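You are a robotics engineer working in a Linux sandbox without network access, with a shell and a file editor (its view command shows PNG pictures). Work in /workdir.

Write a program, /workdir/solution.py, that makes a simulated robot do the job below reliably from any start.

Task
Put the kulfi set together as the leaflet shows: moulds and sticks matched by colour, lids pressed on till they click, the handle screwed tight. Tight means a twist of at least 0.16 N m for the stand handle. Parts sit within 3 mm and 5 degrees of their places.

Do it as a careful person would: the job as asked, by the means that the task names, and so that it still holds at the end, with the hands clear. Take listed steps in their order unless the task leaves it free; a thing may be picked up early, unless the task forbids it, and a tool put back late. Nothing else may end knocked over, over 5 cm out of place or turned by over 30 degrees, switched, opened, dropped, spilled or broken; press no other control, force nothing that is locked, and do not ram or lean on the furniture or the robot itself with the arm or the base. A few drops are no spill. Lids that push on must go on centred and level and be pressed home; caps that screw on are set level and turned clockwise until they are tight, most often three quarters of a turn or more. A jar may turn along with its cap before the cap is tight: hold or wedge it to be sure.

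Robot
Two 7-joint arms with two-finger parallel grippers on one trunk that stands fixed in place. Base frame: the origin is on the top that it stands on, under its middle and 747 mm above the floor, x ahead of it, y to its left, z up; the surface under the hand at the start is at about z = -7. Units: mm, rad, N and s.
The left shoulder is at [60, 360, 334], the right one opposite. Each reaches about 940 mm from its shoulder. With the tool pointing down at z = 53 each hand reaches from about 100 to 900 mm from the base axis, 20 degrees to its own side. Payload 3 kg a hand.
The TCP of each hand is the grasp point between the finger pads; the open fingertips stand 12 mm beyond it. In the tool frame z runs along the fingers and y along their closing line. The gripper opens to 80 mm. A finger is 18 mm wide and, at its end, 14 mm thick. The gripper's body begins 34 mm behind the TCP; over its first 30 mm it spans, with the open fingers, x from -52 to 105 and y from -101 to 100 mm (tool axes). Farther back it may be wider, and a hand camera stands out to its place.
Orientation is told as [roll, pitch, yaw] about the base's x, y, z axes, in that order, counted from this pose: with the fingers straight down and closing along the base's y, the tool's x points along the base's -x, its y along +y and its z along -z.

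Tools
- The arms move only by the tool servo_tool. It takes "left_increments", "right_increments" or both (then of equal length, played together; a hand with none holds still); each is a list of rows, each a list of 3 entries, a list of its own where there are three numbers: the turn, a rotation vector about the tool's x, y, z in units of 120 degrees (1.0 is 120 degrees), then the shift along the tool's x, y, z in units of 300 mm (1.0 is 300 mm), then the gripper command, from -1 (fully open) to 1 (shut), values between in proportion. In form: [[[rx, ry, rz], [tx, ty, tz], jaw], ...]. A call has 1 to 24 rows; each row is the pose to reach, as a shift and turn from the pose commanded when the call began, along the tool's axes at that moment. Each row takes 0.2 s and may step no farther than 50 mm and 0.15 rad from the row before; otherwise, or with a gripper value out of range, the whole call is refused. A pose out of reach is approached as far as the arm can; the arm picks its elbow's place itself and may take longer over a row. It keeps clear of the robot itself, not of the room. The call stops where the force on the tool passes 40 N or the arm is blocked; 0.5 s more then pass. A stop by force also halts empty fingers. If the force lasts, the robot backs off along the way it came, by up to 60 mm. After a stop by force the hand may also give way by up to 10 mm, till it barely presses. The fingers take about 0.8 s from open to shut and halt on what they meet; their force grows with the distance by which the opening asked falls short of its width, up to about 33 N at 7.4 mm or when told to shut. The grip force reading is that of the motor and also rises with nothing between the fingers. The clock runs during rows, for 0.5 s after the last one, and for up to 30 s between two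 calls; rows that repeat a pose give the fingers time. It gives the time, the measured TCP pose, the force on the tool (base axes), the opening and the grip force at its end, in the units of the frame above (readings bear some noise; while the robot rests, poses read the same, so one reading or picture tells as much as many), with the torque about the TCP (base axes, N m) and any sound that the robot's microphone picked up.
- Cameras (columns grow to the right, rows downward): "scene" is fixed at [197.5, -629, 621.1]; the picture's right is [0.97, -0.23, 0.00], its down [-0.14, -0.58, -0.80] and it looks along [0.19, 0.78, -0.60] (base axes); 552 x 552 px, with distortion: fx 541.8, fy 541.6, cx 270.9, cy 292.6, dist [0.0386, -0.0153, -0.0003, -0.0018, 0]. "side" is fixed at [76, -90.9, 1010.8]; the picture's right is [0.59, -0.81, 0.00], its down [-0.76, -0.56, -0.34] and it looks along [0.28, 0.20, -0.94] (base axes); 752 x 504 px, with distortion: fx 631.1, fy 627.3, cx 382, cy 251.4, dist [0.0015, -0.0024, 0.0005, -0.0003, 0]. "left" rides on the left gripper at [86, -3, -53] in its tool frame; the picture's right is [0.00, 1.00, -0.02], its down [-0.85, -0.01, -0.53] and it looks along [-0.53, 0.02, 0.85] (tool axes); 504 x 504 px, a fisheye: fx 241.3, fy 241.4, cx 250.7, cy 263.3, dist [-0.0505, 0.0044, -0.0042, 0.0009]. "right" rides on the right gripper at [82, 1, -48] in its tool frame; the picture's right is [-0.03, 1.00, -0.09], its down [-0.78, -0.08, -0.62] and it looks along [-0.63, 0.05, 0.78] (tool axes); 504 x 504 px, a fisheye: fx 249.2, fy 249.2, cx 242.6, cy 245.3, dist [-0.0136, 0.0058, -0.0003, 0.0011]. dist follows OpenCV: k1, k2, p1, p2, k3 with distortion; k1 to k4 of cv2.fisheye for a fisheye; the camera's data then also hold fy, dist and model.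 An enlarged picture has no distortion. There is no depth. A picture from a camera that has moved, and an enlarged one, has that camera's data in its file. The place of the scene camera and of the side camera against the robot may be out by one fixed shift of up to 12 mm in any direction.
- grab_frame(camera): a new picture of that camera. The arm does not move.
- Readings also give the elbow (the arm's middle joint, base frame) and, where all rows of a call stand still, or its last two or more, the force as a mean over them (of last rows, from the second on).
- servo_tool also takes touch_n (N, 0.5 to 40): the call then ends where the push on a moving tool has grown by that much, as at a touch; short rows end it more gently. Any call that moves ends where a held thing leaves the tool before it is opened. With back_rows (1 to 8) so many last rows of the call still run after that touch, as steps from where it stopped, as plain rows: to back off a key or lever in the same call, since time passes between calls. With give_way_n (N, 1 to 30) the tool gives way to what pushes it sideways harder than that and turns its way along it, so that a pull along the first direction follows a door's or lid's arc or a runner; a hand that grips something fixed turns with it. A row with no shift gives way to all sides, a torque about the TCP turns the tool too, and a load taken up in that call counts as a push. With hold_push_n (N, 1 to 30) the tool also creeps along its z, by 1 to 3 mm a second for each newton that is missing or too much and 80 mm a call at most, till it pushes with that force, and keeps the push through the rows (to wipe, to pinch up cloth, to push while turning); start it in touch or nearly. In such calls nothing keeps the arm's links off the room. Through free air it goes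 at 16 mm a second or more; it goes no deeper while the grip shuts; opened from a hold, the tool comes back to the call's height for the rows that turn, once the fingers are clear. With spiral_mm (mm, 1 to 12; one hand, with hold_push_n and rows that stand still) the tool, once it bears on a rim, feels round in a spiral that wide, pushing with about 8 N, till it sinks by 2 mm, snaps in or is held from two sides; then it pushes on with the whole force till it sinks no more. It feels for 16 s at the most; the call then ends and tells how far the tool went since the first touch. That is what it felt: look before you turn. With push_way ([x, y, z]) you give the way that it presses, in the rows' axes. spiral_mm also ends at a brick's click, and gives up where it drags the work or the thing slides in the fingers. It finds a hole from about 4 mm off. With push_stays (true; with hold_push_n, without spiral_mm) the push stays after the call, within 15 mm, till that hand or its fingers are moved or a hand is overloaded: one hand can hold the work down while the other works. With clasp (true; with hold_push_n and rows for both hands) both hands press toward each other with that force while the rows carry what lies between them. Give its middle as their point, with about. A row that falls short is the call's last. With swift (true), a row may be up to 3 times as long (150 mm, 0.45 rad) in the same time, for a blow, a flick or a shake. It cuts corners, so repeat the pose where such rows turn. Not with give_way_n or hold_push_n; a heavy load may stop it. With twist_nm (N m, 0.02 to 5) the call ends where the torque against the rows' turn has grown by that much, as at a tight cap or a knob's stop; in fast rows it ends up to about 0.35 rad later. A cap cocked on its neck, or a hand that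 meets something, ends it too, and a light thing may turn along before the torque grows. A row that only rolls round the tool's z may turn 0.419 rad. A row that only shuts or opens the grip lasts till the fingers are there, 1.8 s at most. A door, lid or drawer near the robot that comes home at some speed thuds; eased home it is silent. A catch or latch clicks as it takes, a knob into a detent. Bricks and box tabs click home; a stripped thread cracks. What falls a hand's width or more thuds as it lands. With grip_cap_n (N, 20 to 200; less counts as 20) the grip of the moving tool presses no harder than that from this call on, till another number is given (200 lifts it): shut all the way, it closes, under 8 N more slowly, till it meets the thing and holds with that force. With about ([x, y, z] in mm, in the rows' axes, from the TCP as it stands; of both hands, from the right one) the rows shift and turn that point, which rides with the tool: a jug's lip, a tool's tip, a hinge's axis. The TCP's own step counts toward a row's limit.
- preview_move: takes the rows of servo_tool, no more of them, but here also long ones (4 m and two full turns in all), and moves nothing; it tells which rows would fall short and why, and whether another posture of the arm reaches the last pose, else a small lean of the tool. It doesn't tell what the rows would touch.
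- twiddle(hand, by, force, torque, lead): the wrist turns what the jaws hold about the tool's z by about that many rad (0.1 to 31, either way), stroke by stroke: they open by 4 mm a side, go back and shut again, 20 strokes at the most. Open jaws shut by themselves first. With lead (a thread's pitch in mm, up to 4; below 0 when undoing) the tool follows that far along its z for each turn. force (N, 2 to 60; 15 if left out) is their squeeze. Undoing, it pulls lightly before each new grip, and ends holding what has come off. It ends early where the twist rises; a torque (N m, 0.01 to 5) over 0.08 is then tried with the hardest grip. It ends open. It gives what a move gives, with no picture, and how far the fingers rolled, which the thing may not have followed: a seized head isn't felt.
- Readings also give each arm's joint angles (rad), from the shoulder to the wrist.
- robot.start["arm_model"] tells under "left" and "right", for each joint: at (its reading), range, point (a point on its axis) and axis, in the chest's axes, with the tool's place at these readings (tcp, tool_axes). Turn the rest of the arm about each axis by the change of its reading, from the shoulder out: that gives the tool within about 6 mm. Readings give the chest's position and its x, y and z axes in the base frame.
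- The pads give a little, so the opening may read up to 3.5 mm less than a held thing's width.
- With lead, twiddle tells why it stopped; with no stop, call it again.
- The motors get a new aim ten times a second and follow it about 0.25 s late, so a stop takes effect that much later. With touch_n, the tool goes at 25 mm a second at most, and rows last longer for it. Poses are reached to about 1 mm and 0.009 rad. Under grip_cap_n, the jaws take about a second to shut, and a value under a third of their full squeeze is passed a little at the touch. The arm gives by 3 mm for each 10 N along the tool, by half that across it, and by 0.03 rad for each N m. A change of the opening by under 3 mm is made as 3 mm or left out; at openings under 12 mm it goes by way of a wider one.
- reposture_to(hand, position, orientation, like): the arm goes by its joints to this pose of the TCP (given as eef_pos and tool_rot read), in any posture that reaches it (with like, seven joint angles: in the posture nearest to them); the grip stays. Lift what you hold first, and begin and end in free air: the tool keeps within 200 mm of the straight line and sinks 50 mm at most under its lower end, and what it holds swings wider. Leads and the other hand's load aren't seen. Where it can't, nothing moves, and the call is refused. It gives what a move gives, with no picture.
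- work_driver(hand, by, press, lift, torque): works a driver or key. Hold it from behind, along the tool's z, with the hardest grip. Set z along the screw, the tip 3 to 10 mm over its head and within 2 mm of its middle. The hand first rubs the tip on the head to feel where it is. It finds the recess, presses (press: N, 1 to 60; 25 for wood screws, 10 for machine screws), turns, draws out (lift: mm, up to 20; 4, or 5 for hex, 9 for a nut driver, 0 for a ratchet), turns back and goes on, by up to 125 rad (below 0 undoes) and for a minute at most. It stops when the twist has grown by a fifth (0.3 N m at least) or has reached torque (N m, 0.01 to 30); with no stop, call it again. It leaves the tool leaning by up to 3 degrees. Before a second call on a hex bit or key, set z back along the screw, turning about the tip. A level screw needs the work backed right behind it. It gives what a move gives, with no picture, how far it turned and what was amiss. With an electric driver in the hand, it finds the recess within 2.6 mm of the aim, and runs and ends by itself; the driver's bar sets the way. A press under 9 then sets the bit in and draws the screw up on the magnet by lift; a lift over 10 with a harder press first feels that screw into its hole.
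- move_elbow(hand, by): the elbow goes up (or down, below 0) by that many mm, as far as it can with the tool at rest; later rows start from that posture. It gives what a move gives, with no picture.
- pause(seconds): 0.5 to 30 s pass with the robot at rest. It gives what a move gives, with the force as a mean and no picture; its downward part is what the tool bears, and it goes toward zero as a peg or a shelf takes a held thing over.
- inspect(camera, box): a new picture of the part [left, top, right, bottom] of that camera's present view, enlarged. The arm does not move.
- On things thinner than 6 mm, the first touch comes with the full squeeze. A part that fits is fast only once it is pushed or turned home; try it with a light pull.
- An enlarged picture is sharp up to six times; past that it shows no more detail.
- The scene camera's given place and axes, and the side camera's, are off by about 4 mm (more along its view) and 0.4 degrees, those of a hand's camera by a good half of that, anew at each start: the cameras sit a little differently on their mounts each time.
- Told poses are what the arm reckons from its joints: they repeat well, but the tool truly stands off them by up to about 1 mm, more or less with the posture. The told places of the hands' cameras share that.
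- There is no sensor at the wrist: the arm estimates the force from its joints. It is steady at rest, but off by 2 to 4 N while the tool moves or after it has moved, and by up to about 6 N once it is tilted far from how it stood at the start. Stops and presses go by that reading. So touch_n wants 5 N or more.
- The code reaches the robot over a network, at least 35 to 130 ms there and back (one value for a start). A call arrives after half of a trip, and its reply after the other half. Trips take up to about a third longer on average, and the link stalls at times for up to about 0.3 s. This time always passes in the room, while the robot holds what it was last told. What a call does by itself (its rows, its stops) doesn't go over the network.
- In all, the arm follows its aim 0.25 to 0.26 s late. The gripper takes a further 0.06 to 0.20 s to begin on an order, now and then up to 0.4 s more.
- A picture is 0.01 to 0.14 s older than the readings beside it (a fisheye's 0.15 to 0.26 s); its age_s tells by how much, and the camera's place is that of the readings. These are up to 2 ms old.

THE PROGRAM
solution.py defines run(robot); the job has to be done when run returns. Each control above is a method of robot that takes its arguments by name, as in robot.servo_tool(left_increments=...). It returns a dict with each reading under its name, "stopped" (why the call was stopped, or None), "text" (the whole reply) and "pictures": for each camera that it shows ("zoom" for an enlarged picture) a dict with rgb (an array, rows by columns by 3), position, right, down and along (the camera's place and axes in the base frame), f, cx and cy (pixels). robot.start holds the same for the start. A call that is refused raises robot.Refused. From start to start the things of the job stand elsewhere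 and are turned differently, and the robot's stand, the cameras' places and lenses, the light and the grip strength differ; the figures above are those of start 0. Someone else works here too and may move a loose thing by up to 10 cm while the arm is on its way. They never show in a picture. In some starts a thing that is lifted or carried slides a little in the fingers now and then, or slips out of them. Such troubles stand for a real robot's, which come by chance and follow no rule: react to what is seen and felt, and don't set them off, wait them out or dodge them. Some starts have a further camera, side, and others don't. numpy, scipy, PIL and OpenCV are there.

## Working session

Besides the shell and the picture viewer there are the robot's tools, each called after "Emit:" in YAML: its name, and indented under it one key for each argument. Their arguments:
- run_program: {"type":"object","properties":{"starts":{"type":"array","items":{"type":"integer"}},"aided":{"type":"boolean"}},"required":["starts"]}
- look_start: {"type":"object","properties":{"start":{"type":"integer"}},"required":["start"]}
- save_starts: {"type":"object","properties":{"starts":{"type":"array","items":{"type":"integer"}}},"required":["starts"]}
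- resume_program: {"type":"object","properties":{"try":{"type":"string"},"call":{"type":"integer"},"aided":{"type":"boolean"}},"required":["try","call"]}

Start 0 reads:
time: 0.0
left_eef_pos: [643.0, 194.0, 261.0]
left_tool_rot: [0.0, 0.0, 0.0]
left_contact_force: [0.0, 0.0, 0.0]
left_moment: [0.0, 0.0, 0.0]
left_width: 80.0
left_gripper_force: 0.1
left_joint angles: [0.22, 0.244, 0.061, 1.937, -0.017, 0.96, 0.29]
left_elbow: [212.0, 321.1, 621.2]
right_eef_pos: [513.0, -274.1, 288.3]
right_tool_rot: [0.0, 0.0, 0.002]
right_contact_force: [0.0, 0.0, 0.0]
right_moment: [0.0, 0.0, 0.0]
right_width: 80.0
right_gripper_force: 0.0
right_joint angles: [0.101, -0.206, 0.084, 2.421, 0.021, 0.927, 0.169]
right_elbow: [75.0, -351.0, 659.9]
chest position: [-0.1, -0.1, 334.1]
chest axes: [[1.0, 0.0003, 0.0], [-0.0003, 1.0, 0.0], [0.0, 0.0, 1.0]]
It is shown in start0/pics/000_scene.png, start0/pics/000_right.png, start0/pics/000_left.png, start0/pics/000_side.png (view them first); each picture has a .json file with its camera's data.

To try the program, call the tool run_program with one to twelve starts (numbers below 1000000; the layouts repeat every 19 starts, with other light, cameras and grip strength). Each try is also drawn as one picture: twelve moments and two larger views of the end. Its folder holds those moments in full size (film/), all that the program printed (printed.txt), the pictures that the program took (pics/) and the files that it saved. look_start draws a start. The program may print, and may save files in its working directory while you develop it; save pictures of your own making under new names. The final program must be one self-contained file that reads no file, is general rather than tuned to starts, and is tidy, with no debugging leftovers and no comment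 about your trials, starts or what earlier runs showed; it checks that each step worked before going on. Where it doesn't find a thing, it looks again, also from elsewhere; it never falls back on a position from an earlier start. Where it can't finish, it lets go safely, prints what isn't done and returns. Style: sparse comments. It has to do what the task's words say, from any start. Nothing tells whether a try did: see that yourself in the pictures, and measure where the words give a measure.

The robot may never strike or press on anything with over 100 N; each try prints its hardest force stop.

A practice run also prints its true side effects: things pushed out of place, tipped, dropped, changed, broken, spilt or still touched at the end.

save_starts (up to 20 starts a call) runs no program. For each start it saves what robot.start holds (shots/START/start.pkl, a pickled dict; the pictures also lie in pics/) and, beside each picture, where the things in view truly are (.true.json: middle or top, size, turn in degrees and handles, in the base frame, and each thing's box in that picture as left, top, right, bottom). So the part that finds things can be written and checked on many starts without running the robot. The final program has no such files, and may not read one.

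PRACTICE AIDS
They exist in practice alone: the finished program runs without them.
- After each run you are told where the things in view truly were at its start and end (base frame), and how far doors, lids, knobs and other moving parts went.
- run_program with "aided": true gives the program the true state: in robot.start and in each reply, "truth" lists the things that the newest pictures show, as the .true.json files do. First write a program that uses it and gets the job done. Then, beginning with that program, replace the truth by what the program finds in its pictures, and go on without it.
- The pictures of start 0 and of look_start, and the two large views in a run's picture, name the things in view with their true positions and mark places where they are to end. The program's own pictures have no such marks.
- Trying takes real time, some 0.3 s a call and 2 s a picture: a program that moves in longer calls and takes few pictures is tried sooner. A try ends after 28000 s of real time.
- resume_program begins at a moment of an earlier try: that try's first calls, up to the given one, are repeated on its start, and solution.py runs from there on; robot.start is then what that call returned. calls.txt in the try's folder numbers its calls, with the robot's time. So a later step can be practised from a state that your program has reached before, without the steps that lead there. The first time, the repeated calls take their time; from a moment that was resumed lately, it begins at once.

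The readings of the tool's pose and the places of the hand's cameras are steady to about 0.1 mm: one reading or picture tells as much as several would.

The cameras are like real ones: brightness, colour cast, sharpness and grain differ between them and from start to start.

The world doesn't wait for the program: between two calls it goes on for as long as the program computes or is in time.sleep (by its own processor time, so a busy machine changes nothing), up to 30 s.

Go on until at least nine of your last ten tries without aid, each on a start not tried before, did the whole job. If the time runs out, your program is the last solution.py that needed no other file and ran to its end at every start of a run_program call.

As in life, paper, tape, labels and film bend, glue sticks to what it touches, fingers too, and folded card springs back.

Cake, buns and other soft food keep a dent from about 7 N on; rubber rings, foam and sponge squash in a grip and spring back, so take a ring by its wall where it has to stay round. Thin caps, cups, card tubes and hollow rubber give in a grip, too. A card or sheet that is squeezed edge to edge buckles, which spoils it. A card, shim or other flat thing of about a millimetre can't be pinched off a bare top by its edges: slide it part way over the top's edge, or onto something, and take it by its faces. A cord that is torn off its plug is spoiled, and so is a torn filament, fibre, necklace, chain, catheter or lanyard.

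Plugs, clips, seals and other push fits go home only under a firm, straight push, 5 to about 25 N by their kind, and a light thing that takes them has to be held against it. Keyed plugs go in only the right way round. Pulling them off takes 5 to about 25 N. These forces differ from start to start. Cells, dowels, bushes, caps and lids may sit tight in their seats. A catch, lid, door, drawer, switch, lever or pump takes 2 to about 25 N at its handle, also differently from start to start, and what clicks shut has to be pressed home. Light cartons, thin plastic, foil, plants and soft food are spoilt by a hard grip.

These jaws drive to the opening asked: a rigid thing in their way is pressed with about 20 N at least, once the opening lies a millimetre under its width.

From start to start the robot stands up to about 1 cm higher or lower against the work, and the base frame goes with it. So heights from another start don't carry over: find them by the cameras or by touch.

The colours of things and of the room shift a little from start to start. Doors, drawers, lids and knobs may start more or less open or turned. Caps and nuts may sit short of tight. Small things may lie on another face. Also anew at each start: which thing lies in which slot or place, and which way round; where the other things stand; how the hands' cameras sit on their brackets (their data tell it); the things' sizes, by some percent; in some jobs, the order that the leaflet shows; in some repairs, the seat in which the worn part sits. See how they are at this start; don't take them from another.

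```bash
cd /workdir && ls -laR . | head -50 && cat start0/pics/*.json; nproc; python3 -c "import cv2, scipy, numpy; print(cv2.__version__, scipy.__version__, numpy.__version__)"; python3 --version
```

```text
.:
total 16
drwxr-xr-x  4 agent agent 4096 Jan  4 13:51 .
drwxr-xr-x 22 root  root  4096 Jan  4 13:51 ..
drwxr-xr-x  2 agent agent 4096 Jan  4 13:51 pics
drwxr-xr-x  3 agent agent 4096 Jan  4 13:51 start0

./pics:
total 8
drwxr-xr-x 2 agent agent 4096 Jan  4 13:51 .
drwxr-xr-x 4 agent agent 4096 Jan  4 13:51 ..

./start0:
total 12
drwxr-xr-x 3 agent agent 4096 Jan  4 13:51 .
drwxr-xr-x 4 agent agent 4096 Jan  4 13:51 ..
drwxr-xr-x 2 agent agent 4096 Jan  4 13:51 pics

./start0/pics:
total 1640
drwxr-xr-x 2 agent agent   4096 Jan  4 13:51 .
drwxr-xr-x 3 agent agent   4096 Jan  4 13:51 ..
-rw-r--r-- 1 agent agent    273 Jan  1  1970 000_left.json
-rw-r--r-- 1 agent agent 357835 Jan  1  1970 000_left.png
-rw-r--r-- 1 agent agent    272 Jan  1  1970 000_right.json
-rw-r--r-- 1 agent agent 362116 Jan  1  1970 000_right.png
-rw-r--r-- 1 agent agent    274 Jan  1  1970 000_scene.json
-rw-r--r-- 1 agent agent 393158 Jan  1  1970 000_scene.png
-rw-r--r-- 1 agent agent    272 Jan  1  1970 000_side.json
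-rw-r--r-- 1 agent agent 536383 Jan  1  1970 000_side.png
{"position": [557.8, 190.2, 314.5], "right": [-0.0035, 0.9999, 0.0179], "down": [0.8459, -0.0066, 0.5332], "along": [0.5332, 0.0169, -0.8458], "f": 241.3, "cx": 250.7, "cy": 263.3, "fy": 241.4, "dist": [-0.0505, 0.0044, -0.0042, 0.0009], "model": "fisheye", "age_s": 0.244}{"position": [429.6, -272.9, 336.5], "right": [0.032, 0.9955, 0.0902], "down": [0.7787, -0.0814, 0.6222], "along": [0.6266, 0.0503, -0.7778], "f": 249.2, "cx": 242.6, "cy": 245.3, "fy": 249.2, "dist": [-0.0136, 0.0058, -0.0003, 0.0011], "model": "fisheye", "age_s": 0.177}{"position": [197.5, -629.0, 621.1], "right": [0.9724, -0.2335, 0.0], "down": [-0.1399, -0.5824, -0.8008], "along": [0.187, 0.7786, -0.599], "f": 541.8, "cx": 270.9, "cy": 292.6, "fy": 541.6, "dist": [0.0386, -0.0153, -0.0003, -0.0018, 0], "model": "radial", "age_s": 0.031}{"position": [76.0, -90.9, 1010.8], "right": [0.592, -0.8059, 0.0], "down": [-0.7572, -0.5562, -0.3425], "along": [0.276, 0.2028, -0.9395], "f": 631.1, "cx": 382.0, "cy": 251.4, "fy": 627.3, "dist": [0.0015, -0.0024, 0.0005, -0.0003, 0], "model": "radial", "age_s": 0.023}2
4.12.0 1.16.1 2.3.5
Python 3.13.15
```

View /workdir/start0/pics/000_scene.png

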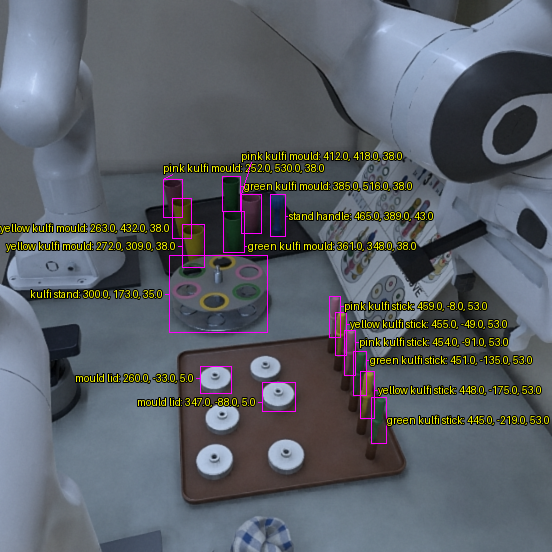

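View /workdir/start0/pics/000_right.png

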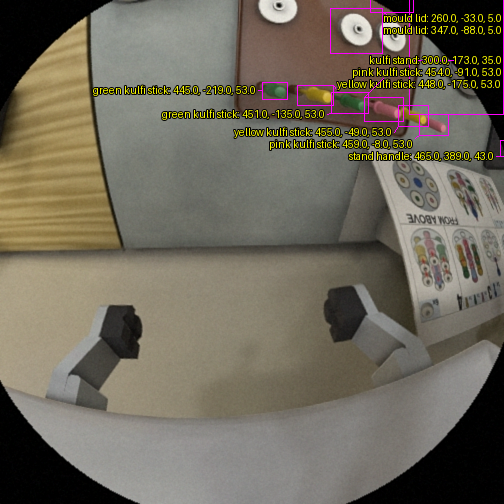

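View /workdir/start0/pics/000_left.png

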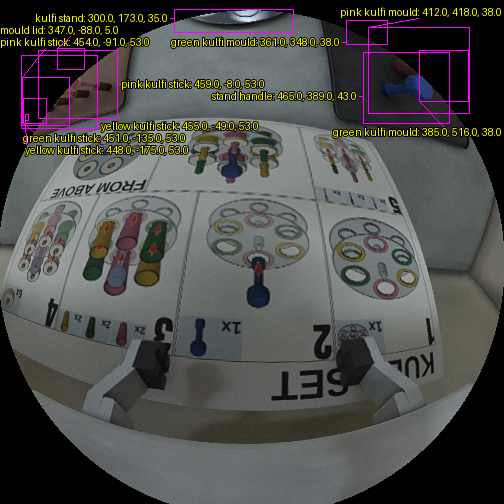

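View /workdir/start0/pics/000_side.png

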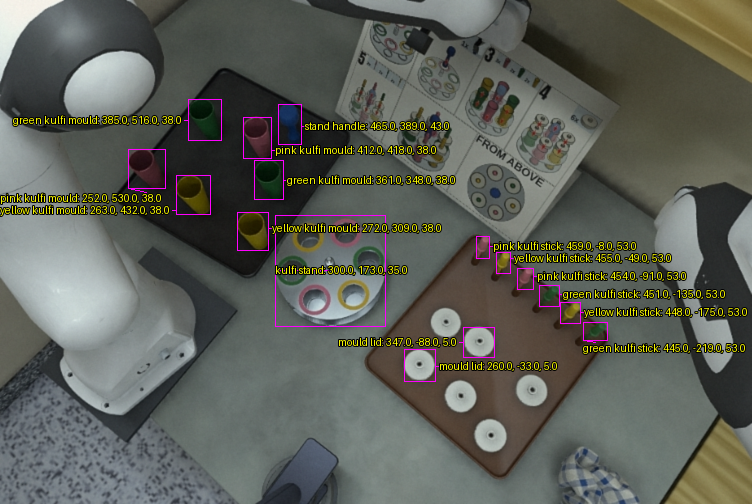

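Emit:
save_starts:
  starts: [0,1,2,3,4,5,6,7,8,9,10,11,12,13,14,15,16,17,18]

```text
shots/0: start.pkl, pics/000_scene.true.json, pics/000_right.true.json, pics/000_left.true.json, pics/000_side.true.json
shots/1: start.pkl, pics/000_scene.true.json, pics/000_right.true.json, pics/000_left.true.json, pics/000_side.true.json
shots/2: start.pkl, pics/000_scene.true.json, pics/000_right.true.json, pics/000_left.true.json, pics/000_side.true.json
shots/3: start.pkl, pics/000_scene.true.json, pics/000_right.true.json, pics/000_left.true.json, pics/000_side.true.json
shots/4: start.pkl, pics/000_scene.true.json, pics/000_right.true.json, pics/000_left.true.json, pics/000_side.true.json
shots/5: start.pkl, pics/000_scene.true.json, pics/000_right.true.json, pics/000_left.true.json, pics/000_side.true.json
shots/6: start.pkl, pics/000_scene.true.json, pics/000_right.true.json, pics/000_left.true.json, pics/000_side.true.json
shots/7: start.pkl, pics/000_scene.true.json, pics/000_right.true.json, pics/000_left.true.json, pics/000_side.true.json
shots/8: start.pkl, pics/000_scene.true.json, pics/000_right.true.json, pics/000_left.true.json, pics/000_side.true.json
shots/9: start.pkl, pics/000_scene.true.json, pics/000_right.true.json, pics/000_left.true.json, pics/000_side.true.json
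shots/10: start.pkl, pics/000_scene.true.json, pics/000_right.true.json, pics/000_left.true.json, pics/000_side.true.json
shots/11: start.pkl, pics/000_scene.true.json, pics/000_right.true.json, pics/000_left.true.json, pics/000_side.true.json
shots/12: start.pkl, pics/000_scene.true.json, pics/000_right.true.json, pics/000_left.true.json, pics/000_side.true.json
shots/13: start.pkl, pics/000_scene.true.json, pics/000_right.true.json, pics/000_left.true.json, pics/000_side.true.json
shots/14: start.pkl, pics/000_scene.true.json, pics/000_right.true.json, pics/000_left.true.json, pics/000_side.true.json
shots/15: start.pkl, pics/000_scene.true.json, pics/000_right.true.json, pics/000_left.true.json, pics/000_side.true.json
shots/16: start.pkl, pics/000_scene.true.json, pics/000_right.true.json, pics/000_left.true.json, pics/000_side.true.json
shots/17: start.pkl, pics/000_scene.true.json, pics/000_right.true.json, pics/000_left.true.json, pics/000_side.true.json
shots/18: start.pkl, pics/000_scene.true.json, pics/000_right.true.json, pics/000_left.true.json, pics/000_side.true.json
```

```bash
cd /workdir && ls -R shots | head -40
```

```text
shots:
0
1
10
11
12
13
14
15
16
17
18
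2
3
4
5
6
7
8
9

shots/0:
pics
start.pkl

shots/0/pics:
000_left.json
000_left.png
000_left.true.json
000_right.json
000_right.png
000_right.true.json
000_scene.json
000_scene.png
000_scene.true.json
000_side.json
000_side.png
000_side.true.json

shots/1:
```

```bash
cd /workdir && cat shots/0/pics/000_scene.true.json; echo; cat shots/0/pics/000_side.true.json | head -c 600; echo; python3 -c "
import pickle
s=pickle.load(open('shots/0/start.pkl','rb'))
for k,v in s.items():
    if k=='pictures':
        for c,p in v.items(): print(c,{a:(b if a!='rgb' else b.shape) for a,b in p.items()})
    else: print(k,v)
"
```

```text
{"time_s": 0.0, "things": [{"name": "kulfi stand", "centre": [300.0, 173.0, 35.0], "size": [178.0, 178.0, 84.0], "yaw": -106.0, "tilt": 0, "foot_top_z": [-7.0, 77.0], "box": [169, 255, 267, 332]}, {"name": "yellow kulfi mould", "centre": [272.0, 309.0, 38.0], "size": [43.0, 43.0, 82.0], "yaw": -29.0, "tilt": 0, "foot_top_z": [-3.0, 79.0], "box": [182, 224, 204, 267]}, {"name": "yellow kulfi stick", "centre": [455.0, -49.0, 53.0], "size": [15.0, 15.0, 114.0], "yaw": -94.0, "tilt": 1, "foot_top_z": [-4.0, 111.0], "box": [335, 312, 346, 355]}, {"name": "green kulfi mould", "centre": [385.0, 516.0, 38.0], "size": [43.0, 43.0, 82.0], "yaw": 75.0, "tilt": 0, "foot_top_z": [-3.0, 79.0], "box": [222, 176, 240, 211]}, {"name": "green kulfi stick", "centre": [451.0, -135.0, 53.0], "size": [15.0, 15.0, 114.0], "yaw": -94.0, "tilt": 1, "foot_top_z": [-4.0, 111.0], "box": [353, 351, 366, 395]}, {"name": "pink kulfi mould", "centre": [252.0, 530.0, 38.0], "size": [43.0, 43.0, 82.0], "yaw": -145.0, "tilt": 0, "foot_top_z": [-3.0, 79.0], "box": [163, 179, 182, 217]}, {"name": "pink kulfi stick", "centre": [459.0, -8.0, 53.0], "size": [15.0, 15.0, 114.0], "yaw": -94.0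, "tilt": 1, "foot_top_z": [-4.0, 111.0], "box": [329, 296, 340, 337]}, {"name": "yellow kulfi mould", "centre": [263.0, 432.0, 38.0], "size": [43.0, 43.0, 82.0], "yaw": -12.0, "tilt": 0, "foot_top_z": [-3.0, 79.0], "box": [172, 198, 191, 238]}, {"name": "yellow kulfi stick", "centre": [448.0, -175.0, 53.0], "size": [15.0, 15.0, 114.0], "yaw": -94.0, "tilt": 1, "foot_top_z": [-4.0, 111.0], "box": [360, 371, 374, 418]}, {"name": "green kulfi mould", "centre": [361.0, 348.0, 38.0], "size": [43.0, 43.0, 82.0], "yaw": -81.0, "tilt": 0, "foot_top_z": [-3.0, 79.0], "box": [223, 211, 244, 252]}, {"name": "green kulfi stick", "centre": [445.0, -219.0, 53.0], "size": [15.0, 15.0, 114.0], "yaw": -94.0, "tilt": 1, "foot_top_z": [-4.0, 111.0], "box": [371, 397, 386, 443]}, {"name": "pink kulfi mould", "centre": [412.0, 418.0, 38.0], "size": [43.0, 43.0, 82.0], "yaw": 82.0, "tilt": 0, "foot_top_z": [-3.0, 79.0], "box": [241, 194, 261, 233]}, {"name": "pink kulfi stick", "centre": [454.0, -91.0, 53.0], "size": [15.0, 15.0, 114.0], "yaw": -94.0, "tilt": 1, "foot_top_z": [-4.0, 111.0], "box": [344, 330, 355, 375]}, {"name": "stand handle", "centre": [465.0, 389.0, 43.0], "size": [33.0, 33.0, 92.0], "yaw": 29.0, "tilt": 0, "foot_top_z": [-3.0, 88.0], "box": [270, 194, 285, 236]}, {"name": "mould lid", "centre": [347.0, -88.0, 5.0], "size": [48.0, 47.0, 17.0], "yaw": -54.0, "tilt": 0, "foot_top_z": [-4.0, 14.0], "box": [262, 382, 295, 411]}, {"name": "mould lid", "centre": [260.0, -33.0, 5.0], "size": [48.0, 47.0, 17.0], "yaw": -8.0, "tilt": 0, "foot_top_z": [-4.0, 14.0], "box": [200, 366, 231, 393]}]}
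{"time_s": 0.0, "things": [{"name": "kulfi stand", "centre": [300.0, 173.0, 35.0], "size": [178.0, 178.0, 84.0], "yaw": -106.0, "tilt": 0, "foot_top_z": [-7.0, 77.0], "box": [275, 215, 385, 326]}, {"name": "yellow kulfi mould", "centre": [272.0, 309.0, 38.0], "size": [43.0, 43.0, 82.0], "yaw": -29.0, "tilt": 0, "foot_top_z": [-3.0, 79.0], "box": [237, 212, 268, 250]}, {"name": "yellow kulfi stick", "centre": [455.0, -49.0, 53.0], "size": [15.0, 15.0, 114.0], "yaw": -94.0, "tilt": 1, "foot_top_z": [-4.0, 111.0], "box": [496, 252, 510, 273]}, {"name": "green kulfi mould", "centre": [385.0, 516.0
stopped None
text time: 0.0
left_eef_pos: [643.0, 194.0, 261.0]
left_tool_rot: [0.0, 0.0, 0.0]
left_contact_force: [0.0, 0.0, 0.0]
left_moment: [0.0, 0.0, 0.0]
left_width: 80.0
left_gripper_force: 0.1
left_joint angles: [0.22, 0.244, 0.061, 1.937, -0.017, 0.96, 0.29]
left_elbow: [212.0, 321.1, 621.2]
right_eef_pos: [513.0, -274.1, 288.3]
right_tool_rot: [0.0, 0.0, 0.002]
right_contact_force: [0.0, 0.0, 0.0]
right_moment: [0.0, 0.0, 0.0]
right_width: 80.0
right_gripper_force: 0.0
right_joint angles: [0.101, -0.206, 0.084, 2.421, 0.021, 0.927, 0.169]
right_elbow: [75.0, -351.0, 659.9]
chest position: [-0.1, -0.1, 334.1]
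chest axes: [[1.0, 0.0003, 0.0], [-0.0003, 1.0, 0.0], [0.0, 0.0, 1.0]]
time 0.0
left_eef_pos [643.0, 194.0, 261.0]
left_tool_rot [0.0, 0.0, 0.0]
left_contact_force [0.0, 0.0, 0.0]
left_moment [0.0, 0.0, 0.0]
left_width 80.0
left_gripper_force 0.1
left_joint angles [0.22, 0.244, 0.061, 1.937, -0.017, 0.96, 0.29]
left_elbow [212.0, 321.1, 621.2]
right_eef_pos [513.0, -274.1, 288.3]
right_tool_rot [0.0, 0.0, 0.002]
right_contact_force [0.0, 0.0, 0.0]
right_moment [0.0, 0.0, 0.0]
right_width 80.0
right_gripper_force 0.0
right_joint angles [0.101, -0.206, 0.084, 2.421, 0.021, 0.927, 0.169]
right_elbow [75.0, -351.0, 659.9]
chest position [-0.1, -0.1, 334.1]
chest axes [[1.0, 0.0003, 0.0], [-0.0003, 1.0, 0.0], [0.0, 0.0, 1.0]]
scene {'position': array([ 197.5, -629. ,  621.1]), 'right': array([ 0.9724, -0.2335,  0.    ]), 'down': array([-0.1399, -0.5824, -0.8008]), 'along': array([ 0.187 ,  0.7786, -0.599 ]), 'f': 541.8, 'cx': 270.9, 'cy': 292.6, 'fy': 541.6, 'dist': array([ 0.0386, -0.0153, -0.0003, -0.0018,  0.    ]), 'model': 'radial', 'age_s': 0.031, 'rgb': (552, 552, 3)}
right {'position': array([ 429.6, -272.9,  336.5]), 'right': array([0.032 , 0.9955, 0.0902]), 'down': array([ 0.7787, -0.0814,  0.6222]), 'along': array([ 0.6266,  0.0503, -0.7778]), 'f': 249.2, 'cx': 242.6, 'cy': 245.3, 'fy': 249.2, 'dist': array([-0.0136,  0.0058, -0.0003,  0.0011]), 'model': 'fisheye', 'age_s': 0.177, 'rgb': (504, 504, 3)}
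left {'position': array([557.8, 190.2, 314.5]), 'right': array([-0.0035,  0.9999,  0.0179]), 'down': array([ 0.8459, -0.0066,  0.5332]), 'along': array([ 0.5332,  0.0169, -0.8458]), 'f': 241.3, 'cx': 250.7, 'cy': 263.3, 'fy': 241.4, 'dist': array([-0.0505,  0.0044, -0.0042,  0.0009]), 'model': 'fisheye', 'age_s': 0.244, 'rgb': (504, 504, 3)}
side {'position': array([  76. ,  -90.9, 1010.8]), 'right': array([ 0.592 , -0.8059,  0.    ]), 'down': array([-0.7572, -0.5562, -0.3425]), 'along': array([ 0.276 ,  0.2028, -0.9395]), 'f': 631.1, 'cx': 382.0, 'cy': 251.4, 'fy': 627.3, 'dist': array([ 0.0015, -0.0024,  0.0005, -0.0003,  0.    ]), 'model': 'radial', 'age_s': 0.023, 'rgb': (504, 752, 3)}
arm_model {'left': {'at': [0.22009, 0.24487, 0.06161, 1.93697, -0.01815, 0.96028, 0.29025], 'range': [[-2.86234, 2.86234], [-1.72788, 1.72788], [-2.86234, 2.86234], [0.10472, 3.03687], [-2.86234, 2.86234], [-0.57596, 3.12414], [-3.64774, 2.07694]], 'point': [[60.0, 360.0, 0.0], [60.0, 360.0, 0.0], [134.8, 343.3, 306.6], [211.6, 320.9, 286.6], [558.8, 218.8, 134.1], [558.8, 218.8, 134.1], [643.2, 193.6, 27.1]], 'axis': [[0.0, 0.0, -1.0], [0.2183, 0.9759, 0.0], [-0.2366, 0.0529, -0.9702], [0.2761, 0.961, -0.0149], [-0.7851, 0.2345, 0.5733], [0.2862, 0.9582, 0.0], [-0.0001, 0.0, 1.0]], 'slides': [False, False, False, False, False, False, False], 'tcp': [643.2, 193.6, -72.9], 'tool_axes': [[-1.0, -0.0001, -0.0001], [-0.0001, 1.0, 0.0], [0.0001, 0.0, -1.0]]}, 'right': {'at': [0.10105, -0.20595, 0.08465, 2.42042, 0.02129, 0.92677, 0.1693], 'range': [[-2.86234, 2.86234], [-1.72788, 1.72788], [-2.86234, 2.86234], [0.10472, 3.03687], [-2.86234, 2.86234], [-0.57596, 3.12414], [-3.64774, 2.07694]], 'point': [[60.0, -360.0, 0.0], [60.0, -360.0, 0.0], [-4.3, -366.5, 309.4], [75.0, -351.5, 326.2], [426.1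, -289.1, 161.5], [426.1, -289.1, 161.5], [512.8, -274.1, 54.5]], 'axis': [[0.0, 0.0, 1.0], [-0.1009, 0.9949, 0.0], [-0.2035, -0.0206, 0.9789], [-0.1828, 0.983, -0.0173], [0.7879, 0.1359, -0.6006], [-0.1702, 0.9854, -0.0002], [-0.0002, -0.0002, -1.0]], 'slides': [False, False, False, False, False, False, False], 'tcp': [512.8, -274.2, -45.5], 'tool_axes': [[-1.0, -0.0017, 0.0002], [-0.0017, 1.0, -0.0002], [-0.0002, -0.0002, -1.0]]}}
```

```bash
cd /workdir && mkdir -p my && python3 -c "
import cv2, numpy as np
ims=[cv2.imread(f'shots/{i}/pics/000_scene.png') for i in range(19)]
print([i.shape for i in ims])
ims2=[cv2.imread(f'shots/{i}/pics/000_side.png') for i in range(19)]
print([i.shape for i in ims2])
def sheet(ims,n,w,h):
    o=[]
    for i,im in enumerate(ims):
        s=min(w/im.shape[1],h/im.shape[0]); t=cv2.resize(im,None,fx=s,fy=s); c=np.zeros((h,w,3),np.uint8); c[:t.shape[0],:t.shape[1]]=t[:h,:w]; o.append(c)
    while len(o)%n: o.append(np.zeros((h,w,3),np.uint8))
    return np.vstack([np.hstack(o[i:i+n]) for i in range(0,len(o),n)])
cv2.imwrite('my/sceneA.png',sheet(ims[:9],3,640,520))
cv2.imwrite('my/sceneB.png',sheet(ims[9:18],3,640,520))
cv2.imwrite('my/sideA.png',sheet(ims2[:9],3,640,520))
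cv2.imwrite('my/sideB.png',sheet(ims2[9:18],3,640,520))
"
```

```text
[(552, 552, 3), (552, 552, 3), (552, 552, 3), (552, 552, 3), (552, 552, 3), (552, 552, 3), (552, 552, 3), (552, 552, 3), (552, 552, 3), (552, 552, 3), (552, 552, 3), (552, 552, 3), (552, 552, 3), (552, 552, 3), (552, 552, 3), (552, 552, 3), (552, 552, 3), (552, 552, 3), (552, 552, 3)]
[(504, 752, 3), (504, 752, 3), (504, 752, 3), (504, 752, 3), (504, 752, 3), (504, 752, 3), (504, 752, 3), (504, 752, 3), (504, 752, 3), (504, 752, 3), (504, 752, 3), (504, 752, 3), (504, 752, 3), (504, 752, 3), (504, 752, 3), (504, 752, 3), (504, 752, 3), (504, 752, 3), (504, 752, 3)]
```

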